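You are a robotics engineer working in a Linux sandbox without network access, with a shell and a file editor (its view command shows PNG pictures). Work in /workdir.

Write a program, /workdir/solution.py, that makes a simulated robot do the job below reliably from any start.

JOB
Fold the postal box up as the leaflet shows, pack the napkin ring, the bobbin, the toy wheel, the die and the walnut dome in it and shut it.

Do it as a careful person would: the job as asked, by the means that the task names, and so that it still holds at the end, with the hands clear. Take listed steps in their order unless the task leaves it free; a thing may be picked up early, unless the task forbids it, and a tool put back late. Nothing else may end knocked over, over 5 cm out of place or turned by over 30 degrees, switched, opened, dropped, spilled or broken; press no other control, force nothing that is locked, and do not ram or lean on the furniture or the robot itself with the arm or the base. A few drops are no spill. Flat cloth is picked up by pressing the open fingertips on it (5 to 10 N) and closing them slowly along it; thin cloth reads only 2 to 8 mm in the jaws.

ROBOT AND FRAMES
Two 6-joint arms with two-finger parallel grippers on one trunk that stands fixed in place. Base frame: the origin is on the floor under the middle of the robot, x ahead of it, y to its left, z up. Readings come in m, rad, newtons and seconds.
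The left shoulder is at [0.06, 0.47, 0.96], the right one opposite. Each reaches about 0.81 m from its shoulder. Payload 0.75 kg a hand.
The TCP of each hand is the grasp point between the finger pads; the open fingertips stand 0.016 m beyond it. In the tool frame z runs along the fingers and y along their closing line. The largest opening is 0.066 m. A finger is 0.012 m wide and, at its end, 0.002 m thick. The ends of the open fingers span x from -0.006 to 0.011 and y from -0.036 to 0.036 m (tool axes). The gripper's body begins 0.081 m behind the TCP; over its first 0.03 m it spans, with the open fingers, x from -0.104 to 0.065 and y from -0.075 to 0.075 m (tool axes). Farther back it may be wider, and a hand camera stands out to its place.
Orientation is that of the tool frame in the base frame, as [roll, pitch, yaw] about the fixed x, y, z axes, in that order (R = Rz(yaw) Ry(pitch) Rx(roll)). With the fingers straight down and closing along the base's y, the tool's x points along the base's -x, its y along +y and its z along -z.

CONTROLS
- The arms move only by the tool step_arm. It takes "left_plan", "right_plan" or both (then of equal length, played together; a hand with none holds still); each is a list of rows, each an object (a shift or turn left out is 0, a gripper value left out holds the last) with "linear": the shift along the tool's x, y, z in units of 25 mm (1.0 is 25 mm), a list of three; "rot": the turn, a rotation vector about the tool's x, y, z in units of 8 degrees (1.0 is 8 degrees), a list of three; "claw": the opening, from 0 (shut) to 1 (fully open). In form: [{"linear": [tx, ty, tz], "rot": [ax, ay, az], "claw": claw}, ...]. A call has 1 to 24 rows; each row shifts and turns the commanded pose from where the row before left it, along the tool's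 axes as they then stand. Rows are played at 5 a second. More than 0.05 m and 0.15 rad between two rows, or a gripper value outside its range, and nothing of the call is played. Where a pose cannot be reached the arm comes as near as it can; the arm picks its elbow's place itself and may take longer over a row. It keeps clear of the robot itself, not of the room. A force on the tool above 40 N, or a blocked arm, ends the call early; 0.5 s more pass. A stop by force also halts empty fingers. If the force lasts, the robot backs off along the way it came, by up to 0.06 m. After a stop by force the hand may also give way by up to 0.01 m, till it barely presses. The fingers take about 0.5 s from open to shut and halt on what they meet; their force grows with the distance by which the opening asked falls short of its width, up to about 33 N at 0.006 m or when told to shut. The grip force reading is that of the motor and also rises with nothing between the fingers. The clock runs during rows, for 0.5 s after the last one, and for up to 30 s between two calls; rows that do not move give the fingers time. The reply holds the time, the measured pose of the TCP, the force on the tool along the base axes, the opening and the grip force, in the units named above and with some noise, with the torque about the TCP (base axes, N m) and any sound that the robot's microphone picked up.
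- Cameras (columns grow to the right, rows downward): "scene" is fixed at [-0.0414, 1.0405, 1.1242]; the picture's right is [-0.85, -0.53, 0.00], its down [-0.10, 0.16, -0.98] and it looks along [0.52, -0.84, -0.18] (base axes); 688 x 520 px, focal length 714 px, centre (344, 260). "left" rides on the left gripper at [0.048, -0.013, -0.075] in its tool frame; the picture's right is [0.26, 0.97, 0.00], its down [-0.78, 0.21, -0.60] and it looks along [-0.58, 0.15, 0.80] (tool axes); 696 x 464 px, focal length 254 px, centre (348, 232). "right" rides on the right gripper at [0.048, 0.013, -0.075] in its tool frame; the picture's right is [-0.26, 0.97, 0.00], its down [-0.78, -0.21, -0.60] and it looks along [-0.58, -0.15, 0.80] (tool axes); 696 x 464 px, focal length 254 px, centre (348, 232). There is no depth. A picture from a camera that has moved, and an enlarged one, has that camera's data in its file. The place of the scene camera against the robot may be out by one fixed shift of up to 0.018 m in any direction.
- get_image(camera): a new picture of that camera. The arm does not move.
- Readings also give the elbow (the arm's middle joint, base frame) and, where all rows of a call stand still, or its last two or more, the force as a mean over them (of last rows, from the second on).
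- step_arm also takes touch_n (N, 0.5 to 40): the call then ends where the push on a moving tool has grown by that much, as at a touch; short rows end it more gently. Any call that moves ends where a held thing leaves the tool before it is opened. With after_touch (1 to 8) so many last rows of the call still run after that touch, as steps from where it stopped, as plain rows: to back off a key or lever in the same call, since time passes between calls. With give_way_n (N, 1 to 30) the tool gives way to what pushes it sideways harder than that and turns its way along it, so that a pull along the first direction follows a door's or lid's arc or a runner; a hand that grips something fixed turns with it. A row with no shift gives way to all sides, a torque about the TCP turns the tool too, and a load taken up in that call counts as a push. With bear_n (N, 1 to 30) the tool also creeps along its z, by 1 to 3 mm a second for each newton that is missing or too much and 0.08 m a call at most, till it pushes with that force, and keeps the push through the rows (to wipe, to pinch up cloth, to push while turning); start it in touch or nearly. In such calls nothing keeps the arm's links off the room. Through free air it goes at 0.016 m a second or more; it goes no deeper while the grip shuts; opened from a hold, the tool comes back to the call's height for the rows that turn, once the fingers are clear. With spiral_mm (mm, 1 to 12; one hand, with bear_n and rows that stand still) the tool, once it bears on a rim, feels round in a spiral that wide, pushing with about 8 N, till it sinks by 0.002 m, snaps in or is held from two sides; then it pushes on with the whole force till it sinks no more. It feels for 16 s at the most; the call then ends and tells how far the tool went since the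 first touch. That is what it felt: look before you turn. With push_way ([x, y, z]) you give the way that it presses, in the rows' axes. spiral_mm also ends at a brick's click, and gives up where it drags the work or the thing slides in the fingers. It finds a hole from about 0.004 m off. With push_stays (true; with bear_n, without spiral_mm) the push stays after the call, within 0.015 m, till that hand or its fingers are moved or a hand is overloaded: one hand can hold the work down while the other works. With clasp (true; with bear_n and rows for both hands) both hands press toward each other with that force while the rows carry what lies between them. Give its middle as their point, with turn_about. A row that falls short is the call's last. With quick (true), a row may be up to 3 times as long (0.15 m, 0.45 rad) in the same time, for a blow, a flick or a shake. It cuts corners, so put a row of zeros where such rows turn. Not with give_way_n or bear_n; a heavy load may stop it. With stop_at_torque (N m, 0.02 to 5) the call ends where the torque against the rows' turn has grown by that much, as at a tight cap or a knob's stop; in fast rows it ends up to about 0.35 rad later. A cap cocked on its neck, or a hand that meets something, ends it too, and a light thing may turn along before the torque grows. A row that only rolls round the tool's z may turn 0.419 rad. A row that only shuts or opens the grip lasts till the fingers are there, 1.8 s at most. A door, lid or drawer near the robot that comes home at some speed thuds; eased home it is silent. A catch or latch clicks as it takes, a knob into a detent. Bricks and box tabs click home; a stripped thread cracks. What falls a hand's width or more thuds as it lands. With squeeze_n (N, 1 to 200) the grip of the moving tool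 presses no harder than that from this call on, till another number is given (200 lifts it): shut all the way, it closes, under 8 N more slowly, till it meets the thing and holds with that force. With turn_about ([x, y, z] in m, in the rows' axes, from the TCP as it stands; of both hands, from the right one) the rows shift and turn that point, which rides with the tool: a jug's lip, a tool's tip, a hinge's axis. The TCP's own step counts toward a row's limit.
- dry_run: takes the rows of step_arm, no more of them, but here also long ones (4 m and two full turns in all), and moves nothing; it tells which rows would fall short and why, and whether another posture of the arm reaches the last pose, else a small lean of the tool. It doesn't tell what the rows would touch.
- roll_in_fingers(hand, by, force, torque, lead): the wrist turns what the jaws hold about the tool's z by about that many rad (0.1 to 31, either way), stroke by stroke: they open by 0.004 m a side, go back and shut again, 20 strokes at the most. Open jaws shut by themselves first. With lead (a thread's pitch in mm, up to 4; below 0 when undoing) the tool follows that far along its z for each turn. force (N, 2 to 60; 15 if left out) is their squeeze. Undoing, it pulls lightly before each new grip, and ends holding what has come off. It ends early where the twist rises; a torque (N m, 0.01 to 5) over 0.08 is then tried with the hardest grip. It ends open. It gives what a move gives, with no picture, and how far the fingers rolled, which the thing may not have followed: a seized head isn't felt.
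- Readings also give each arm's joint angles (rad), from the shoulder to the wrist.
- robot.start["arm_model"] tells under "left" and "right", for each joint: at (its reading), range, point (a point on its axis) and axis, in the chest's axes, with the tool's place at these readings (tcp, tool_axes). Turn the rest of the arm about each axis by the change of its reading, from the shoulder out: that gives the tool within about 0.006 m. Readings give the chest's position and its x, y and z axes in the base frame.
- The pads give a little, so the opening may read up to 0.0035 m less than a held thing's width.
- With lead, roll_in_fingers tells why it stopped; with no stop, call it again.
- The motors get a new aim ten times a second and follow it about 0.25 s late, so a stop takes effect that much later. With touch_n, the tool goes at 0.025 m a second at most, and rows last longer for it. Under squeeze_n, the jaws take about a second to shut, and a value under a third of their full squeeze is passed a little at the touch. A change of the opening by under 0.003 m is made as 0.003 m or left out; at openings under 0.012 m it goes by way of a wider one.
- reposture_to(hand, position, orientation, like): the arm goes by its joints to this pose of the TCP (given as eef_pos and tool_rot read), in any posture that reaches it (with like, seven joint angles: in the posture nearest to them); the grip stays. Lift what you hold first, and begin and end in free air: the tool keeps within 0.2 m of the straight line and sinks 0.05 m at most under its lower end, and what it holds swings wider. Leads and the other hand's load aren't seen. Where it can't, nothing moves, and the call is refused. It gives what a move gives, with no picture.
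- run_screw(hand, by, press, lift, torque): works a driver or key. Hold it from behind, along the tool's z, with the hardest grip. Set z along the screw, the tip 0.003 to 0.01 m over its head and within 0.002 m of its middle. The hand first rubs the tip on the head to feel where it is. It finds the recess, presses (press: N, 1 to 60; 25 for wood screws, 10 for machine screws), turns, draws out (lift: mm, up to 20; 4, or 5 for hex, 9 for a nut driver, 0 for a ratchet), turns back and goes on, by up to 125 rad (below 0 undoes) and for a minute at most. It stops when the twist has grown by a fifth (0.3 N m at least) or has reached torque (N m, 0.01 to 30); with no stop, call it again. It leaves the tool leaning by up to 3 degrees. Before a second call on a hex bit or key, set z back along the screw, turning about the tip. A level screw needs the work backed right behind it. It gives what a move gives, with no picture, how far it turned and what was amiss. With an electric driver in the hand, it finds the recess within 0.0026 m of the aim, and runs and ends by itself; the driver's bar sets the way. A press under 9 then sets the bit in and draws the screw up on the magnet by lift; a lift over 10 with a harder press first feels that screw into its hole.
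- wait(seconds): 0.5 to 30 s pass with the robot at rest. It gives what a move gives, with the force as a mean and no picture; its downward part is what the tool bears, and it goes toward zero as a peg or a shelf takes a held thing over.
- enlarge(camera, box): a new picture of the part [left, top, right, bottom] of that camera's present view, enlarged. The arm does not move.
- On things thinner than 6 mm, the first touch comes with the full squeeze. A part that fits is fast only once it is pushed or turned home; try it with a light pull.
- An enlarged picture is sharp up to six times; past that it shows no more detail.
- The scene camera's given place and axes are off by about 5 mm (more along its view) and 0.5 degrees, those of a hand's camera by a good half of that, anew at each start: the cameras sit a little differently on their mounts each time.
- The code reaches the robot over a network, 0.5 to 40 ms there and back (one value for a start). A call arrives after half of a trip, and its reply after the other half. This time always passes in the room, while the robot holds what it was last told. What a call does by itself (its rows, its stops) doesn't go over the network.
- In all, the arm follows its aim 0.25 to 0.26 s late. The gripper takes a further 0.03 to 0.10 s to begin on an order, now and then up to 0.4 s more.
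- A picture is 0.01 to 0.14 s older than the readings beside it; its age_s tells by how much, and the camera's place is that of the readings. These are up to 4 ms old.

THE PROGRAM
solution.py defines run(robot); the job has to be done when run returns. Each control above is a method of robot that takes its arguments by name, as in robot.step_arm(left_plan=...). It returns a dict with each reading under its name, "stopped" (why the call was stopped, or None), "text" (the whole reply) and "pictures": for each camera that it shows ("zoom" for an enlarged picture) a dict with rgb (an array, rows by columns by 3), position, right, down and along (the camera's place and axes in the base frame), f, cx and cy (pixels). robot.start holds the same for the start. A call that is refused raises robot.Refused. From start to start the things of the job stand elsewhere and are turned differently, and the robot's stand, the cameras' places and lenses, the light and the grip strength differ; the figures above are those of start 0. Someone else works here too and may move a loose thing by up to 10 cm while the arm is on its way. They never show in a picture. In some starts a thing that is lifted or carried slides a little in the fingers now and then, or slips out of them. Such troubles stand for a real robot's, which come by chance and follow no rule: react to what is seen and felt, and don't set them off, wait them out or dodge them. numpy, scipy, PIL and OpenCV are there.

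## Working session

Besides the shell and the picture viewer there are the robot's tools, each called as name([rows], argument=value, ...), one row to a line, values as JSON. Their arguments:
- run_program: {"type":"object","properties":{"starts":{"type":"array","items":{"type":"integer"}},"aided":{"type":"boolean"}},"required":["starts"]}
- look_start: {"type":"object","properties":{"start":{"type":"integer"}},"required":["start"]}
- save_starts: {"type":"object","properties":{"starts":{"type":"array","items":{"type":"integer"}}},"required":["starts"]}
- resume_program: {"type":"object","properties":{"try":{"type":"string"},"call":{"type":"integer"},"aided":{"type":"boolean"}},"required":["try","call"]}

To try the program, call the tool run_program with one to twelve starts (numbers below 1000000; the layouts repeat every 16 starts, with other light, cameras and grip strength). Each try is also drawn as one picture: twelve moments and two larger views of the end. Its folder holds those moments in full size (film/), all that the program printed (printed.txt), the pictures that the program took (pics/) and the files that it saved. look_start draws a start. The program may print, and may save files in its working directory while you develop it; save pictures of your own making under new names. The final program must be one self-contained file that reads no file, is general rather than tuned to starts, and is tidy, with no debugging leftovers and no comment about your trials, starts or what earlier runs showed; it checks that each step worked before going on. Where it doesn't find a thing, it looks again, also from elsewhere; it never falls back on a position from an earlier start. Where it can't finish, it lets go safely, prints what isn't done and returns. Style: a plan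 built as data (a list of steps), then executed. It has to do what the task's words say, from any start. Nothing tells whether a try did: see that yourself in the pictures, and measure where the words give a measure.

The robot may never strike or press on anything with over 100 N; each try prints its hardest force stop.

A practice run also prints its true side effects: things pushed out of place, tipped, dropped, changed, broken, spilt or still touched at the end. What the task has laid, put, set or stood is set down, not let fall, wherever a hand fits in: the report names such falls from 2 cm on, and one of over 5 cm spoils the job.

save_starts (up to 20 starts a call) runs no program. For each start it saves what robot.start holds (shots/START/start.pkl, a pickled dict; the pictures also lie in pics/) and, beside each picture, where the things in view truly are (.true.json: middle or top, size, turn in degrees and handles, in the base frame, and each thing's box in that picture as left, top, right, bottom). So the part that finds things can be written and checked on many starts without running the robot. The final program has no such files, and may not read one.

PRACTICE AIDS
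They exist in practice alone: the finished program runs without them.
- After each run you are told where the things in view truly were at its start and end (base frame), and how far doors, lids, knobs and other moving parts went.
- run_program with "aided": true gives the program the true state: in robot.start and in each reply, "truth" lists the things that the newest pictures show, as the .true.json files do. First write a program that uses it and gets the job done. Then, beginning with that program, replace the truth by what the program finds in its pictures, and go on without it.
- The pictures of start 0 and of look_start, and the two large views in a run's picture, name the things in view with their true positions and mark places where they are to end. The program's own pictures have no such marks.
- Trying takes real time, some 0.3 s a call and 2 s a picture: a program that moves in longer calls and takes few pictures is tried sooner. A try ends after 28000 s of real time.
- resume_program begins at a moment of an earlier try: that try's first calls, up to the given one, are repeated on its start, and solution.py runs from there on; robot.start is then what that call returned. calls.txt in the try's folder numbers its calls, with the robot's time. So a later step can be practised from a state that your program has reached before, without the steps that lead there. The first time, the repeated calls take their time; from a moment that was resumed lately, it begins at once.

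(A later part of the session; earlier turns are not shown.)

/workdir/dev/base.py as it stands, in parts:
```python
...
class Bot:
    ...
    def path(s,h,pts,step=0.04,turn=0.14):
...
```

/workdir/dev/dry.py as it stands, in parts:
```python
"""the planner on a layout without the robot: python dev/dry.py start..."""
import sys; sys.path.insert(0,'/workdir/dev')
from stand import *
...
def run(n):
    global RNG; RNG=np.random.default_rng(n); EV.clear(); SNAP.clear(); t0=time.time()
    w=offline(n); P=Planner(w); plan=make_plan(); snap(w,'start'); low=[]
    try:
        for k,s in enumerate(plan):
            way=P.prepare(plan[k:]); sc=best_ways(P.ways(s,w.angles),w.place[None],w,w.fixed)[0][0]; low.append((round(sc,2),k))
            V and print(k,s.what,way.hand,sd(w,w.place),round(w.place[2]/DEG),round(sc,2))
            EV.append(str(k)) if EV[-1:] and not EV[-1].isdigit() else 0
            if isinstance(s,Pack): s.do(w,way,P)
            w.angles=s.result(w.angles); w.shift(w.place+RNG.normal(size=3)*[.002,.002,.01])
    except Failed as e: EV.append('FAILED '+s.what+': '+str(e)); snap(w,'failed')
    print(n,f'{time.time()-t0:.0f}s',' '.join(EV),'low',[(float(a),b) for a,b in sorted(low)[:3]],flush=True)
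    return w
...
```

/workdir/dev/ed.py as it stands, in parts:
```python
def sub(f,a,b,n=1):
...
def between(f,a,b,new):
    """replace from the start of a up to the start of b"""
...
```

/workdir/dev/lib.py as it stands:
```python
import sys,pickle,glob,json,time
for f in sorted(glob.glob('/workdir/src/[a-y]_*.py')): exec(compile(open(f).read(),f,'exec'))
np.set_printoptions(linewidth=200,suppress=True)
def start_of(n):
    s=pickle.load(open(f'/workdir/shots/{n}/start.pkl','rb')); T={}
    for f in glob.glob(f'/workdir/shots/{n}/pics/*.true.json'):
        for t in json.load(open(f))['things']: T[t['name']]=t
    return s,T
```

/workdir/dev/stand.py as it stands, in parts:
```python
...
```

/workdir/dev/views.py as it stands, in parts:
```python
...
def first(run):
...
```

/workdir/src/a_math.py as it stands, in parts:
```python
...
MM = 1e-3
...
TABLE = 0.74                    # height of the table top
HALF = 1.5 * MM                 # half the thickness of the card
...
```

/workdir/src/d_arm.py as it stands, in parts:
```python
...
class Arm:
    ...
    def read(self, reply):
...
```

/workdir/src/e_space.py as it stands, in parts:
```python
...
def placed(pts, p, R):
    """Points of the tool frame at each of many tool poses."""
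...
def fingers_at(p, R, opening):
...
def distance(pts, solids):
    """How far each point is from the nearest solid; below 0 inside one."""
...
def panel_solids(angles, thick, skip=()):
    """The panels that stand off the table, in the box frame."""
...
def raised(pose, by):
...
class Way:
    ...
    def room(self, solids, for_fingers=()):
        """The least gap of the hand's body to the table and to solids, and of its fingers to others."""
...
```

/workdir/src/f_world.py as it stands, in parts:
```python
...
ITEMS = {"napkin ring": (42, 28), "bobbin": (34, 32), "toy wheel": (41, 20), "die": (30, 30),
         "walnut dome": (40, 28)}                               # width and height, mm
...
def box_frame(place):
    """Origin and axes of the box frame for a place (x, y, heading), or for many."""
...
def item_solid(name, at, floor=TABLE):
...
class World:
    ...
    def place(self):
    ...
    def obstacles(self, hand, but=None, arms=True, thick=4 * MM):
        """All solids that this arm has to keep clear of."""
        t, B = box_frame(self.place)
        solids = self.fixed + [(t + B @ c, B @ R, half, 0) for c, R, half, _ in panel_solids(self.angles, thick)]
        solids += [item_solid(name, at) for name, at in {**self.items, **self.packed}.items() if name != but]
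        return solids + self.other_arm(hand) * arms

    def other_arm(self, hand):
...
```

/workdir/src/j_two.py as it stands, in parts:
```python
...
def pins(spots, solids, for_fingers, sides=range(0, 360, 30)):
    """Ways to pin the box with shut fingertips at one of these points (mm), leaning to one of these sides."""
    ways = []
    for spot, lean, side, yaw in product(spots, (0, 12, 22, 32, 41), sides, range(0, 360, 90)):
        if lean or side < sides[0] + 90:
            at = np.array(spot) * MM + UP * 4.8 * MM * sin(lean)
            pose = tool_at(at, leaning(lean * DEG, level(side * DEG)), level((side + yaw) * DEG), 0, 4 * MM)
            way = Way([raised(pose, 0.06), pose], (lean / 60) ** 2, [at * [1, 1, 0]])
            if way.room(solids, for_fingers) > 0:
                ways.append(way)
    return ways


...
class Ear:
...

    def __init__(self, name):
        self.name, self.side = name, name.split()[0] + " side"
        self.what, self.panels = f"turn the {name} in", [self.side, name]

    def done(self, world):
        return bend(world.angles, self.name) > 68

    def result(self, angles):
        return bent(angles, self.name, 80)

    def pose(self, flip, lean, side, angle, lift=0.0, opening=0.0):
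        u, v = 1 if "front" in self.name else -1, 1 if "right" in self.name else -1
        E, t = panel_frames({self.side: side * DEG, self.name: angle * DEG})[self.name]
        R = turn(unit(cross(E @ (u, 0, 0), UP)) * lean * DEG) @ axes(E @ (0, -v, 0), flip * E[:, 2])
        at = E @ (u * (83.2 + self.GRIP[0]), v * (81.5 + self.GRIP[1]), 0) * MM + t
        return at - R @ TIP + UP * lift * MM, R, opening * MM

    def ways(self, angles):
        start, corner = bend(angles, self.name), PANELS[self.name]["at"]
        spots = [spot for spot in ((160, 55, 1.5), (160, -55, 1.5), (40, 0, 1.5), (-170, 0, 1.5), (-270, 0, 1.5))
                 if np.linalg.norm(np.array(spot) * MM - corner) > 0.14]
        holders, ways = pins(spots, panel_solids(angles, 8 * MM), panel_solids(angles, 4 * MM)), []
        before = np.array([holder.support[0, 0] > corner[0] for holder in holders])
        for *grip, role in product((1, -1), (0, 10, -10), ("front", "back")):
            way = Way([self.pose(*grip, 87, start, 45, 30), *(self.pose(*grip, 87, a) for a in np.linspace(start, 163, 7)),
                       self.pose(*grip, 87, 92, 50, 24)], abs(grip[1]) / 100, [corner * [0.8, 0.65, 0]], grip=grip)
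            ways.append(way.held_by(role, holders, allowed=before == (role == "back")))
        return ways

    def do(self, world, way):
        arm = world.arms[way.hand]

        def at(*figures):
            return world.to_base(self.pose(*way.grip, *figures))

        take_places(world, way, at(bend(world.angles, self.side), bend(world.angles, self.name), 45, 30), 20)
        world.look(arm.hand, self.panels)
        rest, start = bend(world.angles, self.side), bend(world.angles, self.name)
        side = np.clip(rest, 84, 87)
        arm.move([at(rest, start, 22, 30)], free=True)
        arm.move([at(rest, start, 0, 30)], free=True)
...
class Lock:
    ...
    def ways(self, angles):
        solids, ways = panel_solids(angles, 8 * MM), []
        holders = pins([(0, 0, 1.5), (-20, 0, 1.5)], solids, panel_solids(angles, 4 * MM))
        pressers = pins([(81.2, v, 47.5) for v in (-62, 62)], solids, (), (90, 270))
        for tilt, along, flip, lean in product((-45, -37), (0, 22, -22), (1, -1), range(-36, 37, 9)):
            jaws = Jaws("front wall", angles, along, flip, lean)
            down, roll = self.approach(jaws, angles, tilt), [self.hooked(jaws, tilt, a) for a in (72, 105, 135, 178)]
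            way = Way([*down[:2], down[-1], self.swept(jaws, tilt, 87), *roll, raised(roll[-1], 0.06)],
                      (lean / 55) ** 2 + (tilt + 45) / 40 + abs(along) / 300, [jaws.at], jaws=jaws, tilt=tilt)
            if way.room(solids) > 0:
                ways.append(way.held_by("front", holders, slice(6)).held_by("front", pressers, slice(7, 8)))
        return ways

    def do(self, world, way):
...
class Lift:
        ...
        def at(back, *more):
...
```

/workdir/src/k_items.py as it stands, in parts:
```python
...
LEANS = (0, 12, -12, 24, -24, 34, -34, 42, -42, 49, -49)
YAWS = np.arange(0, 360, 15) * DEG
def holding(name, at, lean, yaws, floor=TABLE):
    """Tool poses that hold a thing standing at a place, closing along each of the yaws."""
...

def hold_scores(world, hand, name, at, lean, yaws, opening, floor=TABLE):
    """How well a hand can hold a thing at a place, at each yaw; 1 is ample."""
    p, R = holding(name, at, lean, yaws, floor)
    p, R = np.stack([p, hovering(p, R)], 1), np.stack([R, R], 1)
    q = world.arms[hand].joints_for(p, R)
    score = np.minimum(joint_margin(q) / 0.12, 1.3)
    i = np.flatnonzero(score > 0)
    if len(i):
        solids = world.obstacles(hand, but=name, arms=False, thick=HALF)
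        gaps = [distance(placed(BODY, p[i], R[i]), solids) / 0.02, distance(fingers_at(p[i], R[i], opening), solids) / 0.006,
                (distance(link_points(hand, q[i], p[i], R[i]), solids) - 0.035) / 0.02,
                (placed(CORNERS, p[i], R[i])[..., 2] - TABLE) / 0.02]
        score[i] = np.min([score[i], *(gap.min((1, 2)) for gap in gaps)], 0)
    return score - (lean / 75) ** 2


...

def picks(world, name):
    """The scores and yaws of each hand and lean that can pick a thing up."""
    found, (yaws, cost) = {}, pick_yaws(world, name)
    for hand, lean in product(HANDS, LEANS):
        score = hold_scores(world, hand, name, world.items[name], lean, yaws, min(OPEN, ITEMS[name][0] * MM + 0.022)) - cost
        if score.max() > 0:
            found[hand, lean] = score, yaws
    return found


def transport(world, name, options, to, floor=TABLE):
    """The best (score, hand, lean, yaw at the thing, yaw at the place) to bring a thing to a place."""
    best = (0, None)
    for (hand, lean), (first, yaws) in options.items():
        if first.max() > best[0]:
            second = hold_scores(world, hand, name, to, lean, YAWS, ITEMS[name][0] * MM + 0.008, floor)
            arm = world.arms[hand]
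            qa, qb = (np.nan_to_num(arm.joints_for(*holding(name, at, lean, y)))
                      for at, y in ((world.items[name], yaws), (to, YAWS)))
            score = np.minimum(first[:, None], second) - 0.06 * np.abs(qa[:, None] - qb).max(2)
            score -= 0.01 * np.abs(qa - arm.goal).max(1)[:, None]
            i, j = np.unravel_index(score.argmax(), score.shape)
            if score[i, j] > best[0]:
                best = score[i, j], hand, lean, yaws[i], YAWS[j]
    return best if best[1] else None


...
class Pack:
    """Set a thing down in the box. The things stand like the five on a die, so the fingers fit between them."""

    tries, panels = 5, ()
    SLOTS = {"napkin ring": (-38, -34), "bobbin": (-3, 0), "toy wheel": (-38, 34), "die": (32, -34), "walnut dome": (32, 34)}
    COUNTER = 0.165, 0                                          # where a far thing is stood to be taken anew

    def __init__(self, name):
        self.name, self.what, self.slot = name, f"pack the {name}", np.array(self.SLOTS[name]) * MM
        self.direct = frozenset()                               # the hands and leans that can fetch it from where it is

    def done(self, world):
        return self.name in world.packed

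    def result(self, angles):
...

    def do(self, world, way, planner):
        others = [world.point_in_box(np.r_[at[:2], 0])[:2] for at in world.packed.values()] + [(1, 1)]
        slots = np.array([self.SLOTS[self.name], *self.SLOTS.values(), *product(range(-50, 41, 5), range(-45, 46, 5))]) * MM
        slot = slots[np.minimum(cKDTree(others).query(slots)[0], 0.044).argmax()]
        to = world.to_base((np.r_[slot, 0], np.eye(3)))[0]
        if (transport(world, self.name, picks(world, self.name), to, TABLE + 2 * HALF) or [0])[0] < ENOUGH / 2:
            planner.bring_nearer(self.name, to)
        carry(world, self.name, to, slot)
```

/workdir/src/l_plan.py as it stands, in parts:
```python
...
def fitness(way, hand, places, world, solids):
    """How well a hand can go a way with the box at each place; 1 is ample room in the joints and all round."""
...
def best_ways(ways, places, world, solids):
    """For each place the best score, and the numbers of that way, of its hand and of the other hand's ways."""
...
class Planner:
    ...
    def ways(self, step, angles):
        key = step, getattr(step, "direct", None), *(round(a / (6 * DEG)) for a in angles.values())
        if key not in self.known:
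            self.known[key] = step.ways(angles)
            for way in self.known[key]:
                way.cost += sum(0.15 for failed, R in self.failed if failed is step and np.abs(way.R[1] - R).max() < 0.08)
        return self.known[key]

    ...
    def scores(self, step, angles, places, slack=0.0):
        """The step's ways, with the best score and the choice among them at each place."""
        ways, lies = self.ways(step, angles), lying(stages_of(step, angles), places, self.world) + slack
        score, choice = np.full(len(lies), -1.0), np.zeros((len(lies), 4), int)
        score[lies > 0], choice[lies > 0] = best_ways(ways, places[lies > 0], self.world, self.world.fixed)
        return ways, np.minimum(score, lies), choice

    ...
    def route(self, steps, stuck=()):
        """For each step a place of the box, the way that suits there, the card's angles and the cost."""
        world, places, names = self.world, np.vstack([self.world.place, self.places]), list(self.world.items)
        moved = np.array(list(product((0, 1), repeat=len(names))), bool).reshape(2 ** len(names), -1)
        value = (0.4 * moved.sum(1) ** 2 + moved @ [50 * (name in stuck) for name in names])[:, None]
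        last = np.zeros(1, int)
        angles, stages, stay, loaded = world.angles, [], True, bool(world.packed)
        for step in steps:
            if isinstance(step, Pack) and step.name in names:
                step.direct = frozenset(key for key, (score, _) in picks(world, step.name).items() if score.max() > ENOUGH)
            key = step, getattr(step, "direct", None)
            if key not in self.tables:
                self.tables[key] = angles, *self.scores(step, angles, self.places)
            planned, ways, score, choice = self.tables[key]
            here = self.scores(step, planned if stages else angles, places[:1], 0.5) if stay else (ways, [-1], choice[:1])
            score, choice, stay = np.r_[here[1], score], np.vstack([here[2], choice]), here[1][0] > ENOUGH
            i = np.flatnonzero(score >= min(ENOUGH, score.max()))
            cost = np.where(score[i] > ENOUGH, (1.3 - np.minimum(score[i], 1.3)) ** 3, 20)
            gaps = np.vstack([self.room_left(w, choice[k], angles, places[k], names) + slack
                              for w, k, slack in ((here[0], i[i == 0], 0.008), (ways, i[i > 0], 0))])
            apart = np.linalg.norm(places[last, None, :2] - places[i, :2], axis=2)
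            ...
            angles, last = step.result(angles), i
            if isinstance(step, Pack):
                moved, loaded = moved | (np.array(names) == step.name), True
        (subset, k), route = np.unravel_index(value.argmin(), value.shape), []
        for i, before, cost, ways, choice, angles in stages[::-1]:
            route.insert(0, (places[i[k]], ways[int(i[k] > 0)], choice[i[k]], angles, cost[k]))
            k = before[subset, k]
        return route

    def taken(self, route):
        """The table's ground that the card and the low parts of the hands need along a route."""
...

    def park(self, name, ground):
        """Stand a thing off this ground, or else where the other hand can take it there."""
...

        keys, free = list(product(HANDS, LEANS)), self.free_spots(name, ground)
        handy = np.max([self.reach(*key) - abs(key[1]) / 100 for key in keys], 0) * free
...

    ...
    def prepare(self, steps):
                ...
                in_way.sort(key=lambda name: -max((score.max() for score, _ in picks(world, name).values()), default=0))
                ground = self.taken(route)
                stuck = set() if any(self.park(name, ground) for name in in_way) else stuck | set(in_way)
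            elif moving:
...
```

```bash
cd /workdir; export OMP_NUM_THREADS=1 OPENBLAS_NUM_THREADS=1; cat > /tmp/e3.py <<'EOF'
import sys; sys.path.insert(0,'/workdir/dev')
from ed import *
sub('src/j_two.py','solids, (), (90, 270))','solids, (), (90, 115, 245, 270))')
sub('src/j_two.py','if lean or side < sides[0] + 90:','if lean or side < sides[0] + 70:')
between('src/k_items.py','''    def __init__(self, name):
        self.name, self.what, self.slot''','    def do(self, world, way, planner):','''    def __init__(self, name):
        self.name, self.what, self.slot = name, f"pack the {name}", np.array(self.SLOTS[name]) * MM
        self.known = {}

    def done(self, world):
        return self.name in world.packed

    def result(self, angles):
        return angles

    def ways(self, angles):
        before = list(self.SLOTS.items())[:list(ITEMS).index(self.name)]
        walls, ways = panel_solids(angles, 2.5 * MM), []
        others = walls + [item_solid(name, np.array(slot) * MM, HALF) for name, slot in before]
        for lean in LEANS:
            for pose in zip(*holding(self.name, self.slot, lean, YAWS[::2], HALF), [(ITEMS[self.name][0] + 8) * MM] * 12):
                ways.append(Way([raised(pose, 0.06), pose], (lean / 70) ** 2, [(*self.slot, 0)], lean=lean))
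        return [way for way in ways if way.room(walls) > 6 * MM and way.room((), others) > MM]

    def fetching(self, world, angles, places):
        """For each hand and lean, how well the thing can be picked up with the box at each place."""
        (t, B), walls, scores = box_frame(places), panel_solids(angles, HALF), {}
        near = np.flatnonzero(np.linalg.norm(places[:, :2] - world.items[self.name][:2], axis=1) < 0.34)
        for key, (score, yaws) in picks(world, self.name, card=False).items():
            best = np.argsort(-score)[:8]
            p, R = holding(self.name, world.items[self.name], key[1], yaws[best])
            pts = np.concatenate([placed(CORNERS, p, R), fingers_at(p, R, OPEN)[:, FINGER_CORNERS]], 1)
            gaps = distance((pts[:, None] - t[near, None]) @ B[near], walls).min(2)
            scores[key] = np.full(len(places), score.max())
            scores[key][near] = np.minimum(score[best, None], gaps / 0.02 - 0.3).max(0)
        return scores

    def scores(self, world, ways, angles, places):
        """How well the thing can be packed with the box at each place: in one go, or by taking it anew on the way."""
        def put():
            return {(hand, lean): np.max([fitness(way, hand, places, world, world.fixed) for way in ways if way.lean == lean], 0)
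                    for hand in HANDS for lean in {way.lean for way in ways}}

        puts = remembered(self.known, (places,), put)
        takes = remembered(self.known, (places, *world.items.values()), lambda: self.fetching(world, angles, places))
        none = [np.full(len(places), -1.0)]
        anew = np.minimum(np.max([*takes.values(), *none], 0), np.max([puts[key] for key in puts if abs(key[1]) < 30] + none, 0))
        return np.max([np.minimum(takes[key], puts[key]) for key in takes if key in puts] + [anew * 0.6], 0)

''')
sub('src/k_items.py','''    COUNTER = 0.165, 0                                          # where a far thing is stood to be taken anew
''','')
sub('src/k_items.py','def hold_scores(world, hand, name, at, lean, yaws, opening, floor=TABLE):','def hold_scores(world, hand, name, at, lean, yaws, opening, floor=TABLE, card=True):')
sub('src/k_items.py','arms=False, thick=HALF)','arms=False, thick=HALF * card)')
sub('src/k_items.py','def picks(world, name):','def picks(world, name, card=True):')
sub('src/k_items.py','''        score = hold_scores(world, hand, name, world.items[name], lean, yaws, min(OPEN, ITEMS[name][0] * MM + 0.022)) - cost
''','''        opening = min(OPEN, ITEMS[name][0] * MM + 0.022)
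        score = hold_scores(world, hand, name, world.items[name], lean, yaws, opening, card=card) - cost
''')
sub('src/k_items.py','''            score = np.minimum(first[:, None], second) - 0.06 * np.abs(qa[:, None] - qb).max(2)
            score -= 0.01 * np.abs(qa - arm.goal).max(1)[:, None]
''','''            far = 0.1 * np.abs(qa[:, None] - qb).max(2) + 0.02 * np.abs(qa - arm.goal).max(1)[:, None]
            score = np.minimum(first[:, None], second) / (1 + far)
''')
between('src/f_world.py','''        solids = self.fixed + [(t + B @ c''','''        return solids + self.other_arm(hand) * arms''','''        solids = [(t + B @ c, B @ R, half, 0) for c, R, half, _ in panel_solids(self.angles, thick)]
        solids = self.fixed + (solids + [item_solid(*item) for item in self.packed.items()]) * (thick > 0)
        solids += [item_solid(name, at) for name, at in self.items.items() if name != but]
''')
sub('src/f_world.py','"""All solids that this arm has to keep clear of."""','"""All solids that this arm has to keep clear of; with no thickness given to the card, the box is left out."""')
s=open('/workdir/src/a_math.py').read()
s+='''

def remembered(store, arrays, work):
    """The result of some work, done only once for the same arrays."""
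    key = hash(b"".join(np.asarray(array).tobytes() for array in arrays))
    if key not in store:
        store[key] = work()
    return store[key]
'''
open('/workdir/src/a_math.py','w').write(s)
# planner
sub('src/l_plan.py','''key = step, getattr(step, "direct", None), *(round''','''key = step, *(round''')
sub('src/l_plan.py','''        score[lies > 0], choice[lies > 0] = best_ways(ways, places[lies > 0], self.world, self.world.fixed)
''','''        if isinstance(step, Pack):
            score = step.scores(self.world, ways, angles, places) if step.name in self.world.items else lies
        else:
            score[lies > 0], choice[lies > 0] = best_ways(ways, places[lies > 0], self.world, self.world.fixed)
''')
between('src/l_plan.py','''            if isinstance(step, Pack) and step.name in names:''','''            if key not in self.tables:''','''            key = step, *(at.tobytes() for at in world.items.values() if isinstance(step, Pack))
''')
between('src/l_plan.py','    def park(self, name, ground):','''        keys, free = list(product''','''    def park(self, name, route, packing):
        """Stand a thing off a route's ground, best where it is handy for packing, or else where the other hand can take it."""
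        def easily():
            now = max((score.max() - abs(lean) / 150 for (_, lean), (score, _) in picks(self.world, name).items()), default=0)
            return max(now / 5, min(now, self.scores(packing[0], packing[1][3], packing[1][0][None])[1][0]))

        ground = self.taken(route)
''')
sub('src/l_plan.py','''                ground = self.taken(route)
                stuck = set() if any(self.park(name, ground) for name in in_way) else stuck | set(in_way)''','''                packing = {step.name: (step, stage) for step, stage in zip(steps, route) if isinstance(step, Pack)}
                stuck = set() if any(self.park(name, route, packing[name]) for name in in_way) else stuck | set(in_way)''')
sub('dev/dry.py',"sc=best_ways(P.ways(s,w.angles),w.place[None],w,w.fixed)[0][0]","sc=P.scores(s,w.angles,w.place[None],.5)[1][0]")
EOF
python /tmp/e3.py;  (timeout 570 python dev/dry.py 0 1 2 3 4 5 6 7 > /tmp/d1.txt 2>&1 &  timeout 570 python dev/dry.py 14 8 12 13 9 10 11 15 > /tmp/d2.txt 2>&1; wait); cat /tmp/d1.txt /tmp/d2.txt | cut -c1-330
```

```text
0 153s D11 0 pnL24:1.1 pbL42:0.4 ptL34:1.0 ptR34:0.6 D48 6 D1 7 D42 9 D26 13 PnL34:0.8 23 PbL42:0.4 24 PtR12:0.6 25 pdL42:0.8 PdL24:1.1 26 pwL42:0.5 PwL24:0.7 27 low [(0.19, 26), (0.32, 16), (0.33, 27)]
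1 80s pnR34:1.0 ptR34:0.5 pbR34:0.9 pwR24:0.2 D14 0 D8 9 pdR42:0.5 D26 14 D15 22 PnR34:0.5 23 PbR12:0.4 24 PtR12:0.5 25 PdR24:0.8 26 PwR24:0.2 27 low [(0.21, 26), (0.23, 8), (0.46, 23)]
2 97s pnR24:1.1 ptR24:1.1 pdR24:1.2 D13 0 pdR34:0.5 1 pbR42:0.3 D5 pwR34:0.3 8 D11 10 D26 14 D16 22 PnR12:1.2 23 PbR42:0.3 24 PtR24:0.9 25 PdR0:0.2 26 PwR34:0.3 27 low [(0.39, 26), (0.4, 23), (0.41, 8)]
3 79s ptR24:1.1 pbR34:1.0 D11 pnR24:0.6 D3 0 D8 8 D11 11 D24 14 D11 22 PnR24:0.5 23 PbR34:0.5 24 PtR12:0.6 25 PdR42:0.2 26 PwR12:1.2 27 low [(0.24, 25), (0.52, 20), (0.53, 7)]
4 77s pnR24:1.0 ptR24:1.1 D9 0 pbR42:0.4 D11 8 D14 9 pwR34:0.5 D28 14 D19 22 PnR12:0.8 23 PbR42:0.3 24 PtR24:0.9 25 PdR12:1.1 26 PwR34:0.5 27 low [(0.4, 23), (0.56, 26), (0.57, 8)]
14 220s D11 0 pbL24:1.1 pdL34:0.9 D46 6 D38 8 pnL12:1.2 ptL42:0.9 D24 13 D7 14 FAILED pack the napkin ring: no hand can bring napkin ring low [(0.59, 16), (0.76, 22), (0.84, 13)]
8 100s ptR12:0.9 pnR34:0.6 D8 0 pwR24:1.2 pbL24:1.1 D7 D5 8 D6 9 D4 10 ptR24:0.9 D19 14 pwR24:0.0 15 D2 19 D6 20 D8 21 D4 22 PnR34:0.6 23 PbL24:0.9 24 PtR12:0.6 25 pdL42:0.3 PdR24:0.7 26 PwR0:0.4 27 low [(0.17, 8), (0.22, 25), (0.48, 7)]
12 75s pnR12:1.2 ptR34:0.7 pdR34:0.7 D13 0 pbR42:0.5 D8 8 D14 9 D26 14 D13 22 PnR12:1.1 23 PbR24:0.8 24 PtR34:0.4 25 PdR34:0.7 26 PwR34:0.7 27 low [(0.61, 26), (0.73, 25), (0.81, 23)]
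13 87s pnR24:1.1 ptR42:0.3 pdR24:1.1 D15 0 pwR34:0.9 2 D7 D3 7 D6 D3 8 D5 9 D1 D1 10 D12 14 D13 20 pbR34:0.4 21 D8 22 PnR24:0.9 23 PbR24:1.0 24 ptR42:0.2 PtR24:0.8 25 PdR12:0.9 26 PwR34:0.7 27 low [(0.23, 8), (0.23, 10), (0.29, 18)]
9 82s pnR24:1.1 D9 0 D5 8 D9 9 D18 14 ptR12:0.6 pdR34:0.0 15 D12 20 ptR24:0.5 D15 21 D6 22 PnR24:0.9 23 PbL24:1.1 24 PtR12:0.6 25 PdR34:0.8 26 PwR12:0.9 27 low [(0.35, 8), (0.35, 18), (0.62, 21)]
```

```bash
cd /workdir; ls; wc -l src/*.py dev/*.py; cat solution.py; ls runs | tail -5
```

```text
dev
pics
runs
shots
solution.py
src
start0
summ.py
    90 src/a_math.py
    95 src/b_card.py
   238 src/c_vision.py
   266 src/d_arm.py
   140 src/e_space.py
   305 src/f_world.py
   158 src/g_survey.py
   161 src/h_things.py
   257 src/i_fold.py
   509 src/j_two.py
   193 src/k_items.py
   318 src/l_plan.py
    81 src/m_run.py
    73 dev/base.py
    17 dev/cal1.py
    34 dev/cal2.py
    21 dev/cal3.py
   141 dev/card.py
    46 dev/dry.py
     5 dev/ed.py
    29 dev/env1.py
    68 dev/exp.py
     6 dev/fake.py
    54 dev/fing1.py
     7 dev/fl.py
     9 dev/gap.py
    44 dev/geo1.py
    13 dev/geo2.py
    23 dev/geo3.py
    26 dev/id.py
    26 dev/id2.py
     7 dev/id3.py
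    18 dev/jl.py
     7 dev/jl2.py
     8 dev/lg.py
     8 dev/lib.py
    13 dev/mont.py
    15 dev/mount.py
    12 dev/plot.py
   132 dev/prim.py
    31 dev/prim2.py
    82 dev/prim3.py
   100 dev/prim4.py
    57 dev/prim5.py
    33 dev/prim6.py
   138 dev/prim7.py
   133 dev/prim8.py
    27 dev/recal.py
    20 dev/reg.py
    15 dev/reg2.py
   113 dev/rig.py
     9 dev/sc2.py
    45 dev/selfcol.py
    33 dev/shots.py
    17 dev/stand.py
     9 dev/views.py
    26 dev/vis.py
  4561 total
import sys; sys.path.insert(0,'/workdir/dev')
from rig import *
def run(robot): whole(robot,maxfails=6)
087_start6
087_start7
088_start2
089_start2
089_start3
```

```bash
cd /workdir; cat dev/rig.py; cat dev/o.sh; cat dev/s.sh
```

```text
from lib import *
import lib, traceback
from stand import room_from_truth
class Counted:
    """counts the robot's calls so that a try can be resumed at a mark"""
    def __init__(s,robot,n=0): s.r=robot; s.n=n; s.start=robot.start; s.Refused=robot.Refused; s.truth={}; s.clock=0
    def __getattr__(s,k):
        if k.startswith('_'): raise AttributeError(k)
        def call(**o):
            s.n+=1; r=getattr(s.r,k)(**o); s.clock=r.get('clock',s.clock)
            if r.get('pictures'): s.truth={t['name']:t for t in r.get('truth',[])}; TRUE.update(s.truth)
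            for l in r['text'].split('\n'):
                if re.search('(?i)sound|microphone|click|thud|crack',l): print('   SOUND',s.n,l[:100])
            if k=='step_arm' and 'w' in OPT:
                h='left' if 'left_plan' in o else 'right'; a=OPT['w'].arms[h]
                LOG.append(dict(n=s.n,h=h,aim=inverse(h,*a.command),goal=a.goal.copy(),sense=a.sense.copy(),bias=a.bias.copy(),trim=a.trim.copy(),boost=a.boost,rows=len(o[h+'_plan']),r={k:v for k,v in r.items() if k.startswith(h) or k in('stopped','clock')},by=sys._getframe(3).f_code.co_name))
            if r.get('stopped'): print('   STOP',s.n,r['stopped'][:120])
            return r
        return call
LOG=[]; LAST={}; SHOTS=[]; TRUE={}; OPT=dict(level=1,sync=True,scene=False)
def tell(w):
    d={k[11:]:round(t['now']) for k,t in w.robot.truth.items() if 'now' in t}
    for k,t in w.robot.truth.items():
        if k=='postal box': d['box']=(*t['centre'][:2],(t['yaw']-90)%360,t['tilt'])
        if k in ITEMS: d[k]=(*t['centre'],t['tilt'])
    def differs(a,b): return a!=b if np.isscalar(a) or np.isscalar(b) else (np.abs(np.subtract(a,b))>([.0025,.0025,1.5 if a[2]>1 else .002,1.5])).any()
    ch={k:v for k,v in d.items() if differs(LAST.get(k,0),v)}; LAST.update(ch)
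    if ch: print('   T',w.robot.n,str(ch).replace("'",''))
_picture=World.picture
def picture(w,hand):
    pic=_picture(w,hand); n=w.robot.n
    cv2.imwrite(f'p{n:04d}.png',pic['rgb'][...,::-1])
    if hand=='scene': tell(w); return pic
    a=w.arms[hand]
    SHOTS.append(dict(n=n,hand=hand,pic={k:v for k,v in pic.items() if k!='rgb'},cam=w.camera(hand),x=w.x.copy(),P=w.P.copy(),angles=dict(w.angles),q=a.q.copy(),width=a.width,mount=a.mount,travel=a.travel,truth=dict(TRUE),shown=list(w.robot.truth),tag=sys._getframe(1).f_code.co_name,step=OPT.get('step'),items=pickle.loads(pickle.dumps((w.items,w.packed)))))
    tell(w); return pic
World.picture=picture
def true_angles(w): return {**w.angles,**{k[11:]:t['now']*DEG for k,t in TRUE.items() if 'now' in t and k[11:] in PANELS}}
def true_place(): t=TRUE['postal box']; return np.r_[t['centre'][:2],wrap((t['yaw']-90)*DEG)]
def scene_shot(w):
    pic=OPT['scenepic']; c,R=stated_camera(pic); t,B=box_frame(w.place)
    px,d=project(pic,c,R,t+B@(-.04,0,.06)); h=pic['f']*.17/d
    box=[int(max(0,px[0]-h*1.3)),int(max(0,px[1]-h)),int(min(688,px[0]+h*1.3)),int(min(520,px[1]+h))]
    z=w.robot.enlarge(camera='scene',box=box)['pictures']['zoom']; cv2.imwrite(f's{w.robot.n:04d}.png',z['rgb'][...,::-1]); tell(w)
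def note(w,arm,tag,level=1):
    if w is None: print('     ',tag,arm.force.round()); return
    t=[(w.point_in_box(arm.tip(f))/MM).round(1) for f in (1,-1)]; g=arm.pose(arm.goal); p=arm.pose()
    B=box_frame(w.place)[1]
    print(f'  {w.robot.n} {tag}: {arm.hand[0]} tips {t[0]} {t[1]} lag {((g[0]-p[0])@B/MM).round(1)} F {(arm.force@B).round()} w {arm.width/MM:.1f}/{arm.opening/MM:.1f} sq {arm.squeeze:.0f}'.replace('  ',' ').replace('  ',' '))
    if level>1 and OPT['level']>1:
        if OPT['scene']: scene_shot(w)
        else: w.picture(arm.hand)
def report(w,route):
    B=w.table[1]; f=lambda pl:f'{(pl[:2]@B[:2,:2]*[1,-1]).round(3)} {pl[2]/DEG:.0f}'
    pl,ways,ch,_,c=route[0]; way=chosen(ways,ch)
    print(f'  route from {f(w.place)} ->',f(pl) if (pl!=w.place).any() else 'here',way.hand,f'cost {way.cost:.2f} score {1.3-c**(1/3):.2f}',{k:v for k,v in way.__dict__.items() if k in('most','flip','tilt','grip','top','figures')},(way.jaws.flip,way.jaws.lean) if hasattr(way,'jaws') else '')
def seen(w,hand,fit,free):
    if SHOTS: SHOTS[-1]['free']=list(free)
    if fit is None: print(f'  {w.robot.n} look: no fit'); return
    ta=true_angles(w); x=w.x+fit['gain']@fit['x'][:6]; e=x[36:]-true_place() if TRUE else np.zeros(3)
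    print(f"  {w.robot.n} look {hand[0]} n {fit['count']} good {fit['good']:.2f}{'' if fit['sound'] else ' UNSOUND'} dx {(fit['x'][:3]/MM).round(1)} err {(e[:2]/MM).round(1)} {wrap(e[2])/DEG:.1f}",{k:(round(fit['angles'][k]/DEG),round(ta[k]/DEG) if 'postal box '+k in w.robot.truth else None) for k in free} or '')
def measure(w,hand,free,doubt):
    view=View(w.picture(hand)); print(f'  doubt {doubt:.1f}',end=''); return w.match(hand,view,free)
def note_room(found,angle,before,behind,ends,score,at,heading): print(f'  room angle {angle/DEG:.1f} before {before:.3f} behind {behind:.3f} ends {np.round(ends,2)} leaflet {score:.2f} {at.round(3)} {heading/DEG:.0f}')
def item_error(w,name,at): return ((at[:2]-TRUE[name]['centre'][:2]-(w.place-true_place())[:2])/MM).round(1) if name in TRUE else ''
def note_items(w,fits): print('  items',' '.join(f'{k[:3]} {c:.1f} {s:.2f} {item_error(w,k,at)}' for k,(c,s,at) in fits.items()))
def note_spot(w,name,score,at,costs):
    if SHOTS: SHOTS[-1]['name']=name
    print(f'  {w.robot.n} spot {name} {score:.2f} moved {((at-w.items[name])[:2]/MM).round(1)} err {item_error(w,name,at)}',{k[:3]:round(float(v),1) for k,v in costs.items()})
_stock=take_stock
def counted_stock(w,step):
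    OPT['fails']=OPT.get('fails',0)+1
    if OPT['fails']>OPT.get('maxfails',2): raise SystemExit
    _stock(w,step)
lib.take_stock=counted_stock; lib.note_room=note_room; lib.note_items=note_items; lib.note_spot=note_spot
lib.note=note; lib.report=report; lib.seen=seen; lib.measure=measure
def state(w,k):
    d={k:v for k,v in w.__dict__.items() if k not in('robot','arms')}
    return pickle.dumps((d,{h:{k:v for k,v in a.__dict__.items() if k not in('robot','errors','view','other')} for h,a in w.arms.items()},LAST,TRUE,k))
def mark(w,k,extra=''):
    open(f'mark{w.robot.n}.pkl','wb').write(state(w,k)); print('MARK',w.robot.n,f'{w.robot.clock:.0f}s {time.time()-OPT["t0"]:.0f}s  [{k}]',extra); done()
def begin(robot,run=None,call=0,**opt):
    sys.stdout=open('out.txt','w',buffering=1); OPT.update(opt,t0=time.time())
    w=World(Counted(robot,call)); k=0; OPT['w']=w
    if run:
        d,arms,last,true,k=pickle.load(open(glob.glob(f'/workdir/runs/{run}*/mark{call}.pkl')[0],'rb'))
        w.x[:]=d.pop('x'); w.__dict__.update(d); LAST.update(last); TRUE.update(true)
        for h,a in w.arms.items(): a.__dict__.update(arms[h])
        pics=pickle.load(open(glob.glob(f'/workdir/runs/{run}*/pics.pkl')[0],'rb'))
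    else: pics=robot.start['pictures']; TRUE.update({t['name']:t for t in robot.start.get('truth',[])})
    pickle.dump(pics,open('pics.pkl','wb')); OPT['scenepic']=pics['scene']
    for h,a in w.arms.items(): a.view=View(pics[h]); a.view.hidden=grown(finger_mask(a.view,a,OPEN),12)
    return w,k
def truth_survey(w):
    pics=w.robot.start['pictures']
    for h,a in w.arms.items(): a.mount,g=fit_mount(pics[h],h,a.width); print(h,g)
    room_from_truth(w,TRUE); w.disturbed(.005,.02); w.rest('left'); w.inspect('right'); w.rest('right'); w.inspect('left')
def go(w,k0,k1=99,levels={},plan=None):
    plan=plan or make_plan(); P=Planner(w)
    try:
        for k in range(k0,min(k1,len(plan))):
            OPT['step']=k; OPT['level']=levels.get(k,1); mark(w,k,plan[k].what); carry_out(w,P,plan[k:])
        mark(w,k+1,'end')
    except (Exception,SystemExit): traceback.print_exc(file=sys.stdout,limit=-3,chain=False)
    finally: done()
def whole(robot,k1=99,levels={},**opt):
    w,k=begin(robot,**opt)
    try: survey(w)
    except Exception: traceback.print_exc(file=sys.stdout); return done()
    go(w,0,k1,levels)
    for h in HANDS:
        with suppress(Failed): w.rest(h)
def done(): pickle.dump(SHOTS,open('shots.pkl','wb')); pickle.dump(LOG,open('log.pkl','wb'))
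#!/bin/bash
# o.sh run [exclude-regex]
for f in /workdir/runs/$1*/out.txt; do echo "== $f"; grep -Ev "look [lr].*good (1.00|0.9)${2:+|$2}" $f | sed -E 's/ [rl] tips//; s/\. /  /g; s/\.\]/]/g; s/  +/ /g; s/\[ /[/g; s/ \]/]/g' | cut -c1-${W:-150}; done
#!/bin/bash
# s.sh run call k1 [levels] [opts]
cat > /workdir/solution.py <<F
import sys; sys.path.insert(0,'/workdir/dev')
from rig import *
def run(robot):
    w,k=begin(robot,'$1',$2,${5:-maxfails=1}); go(w,k,$3,levels={$4})
F
```

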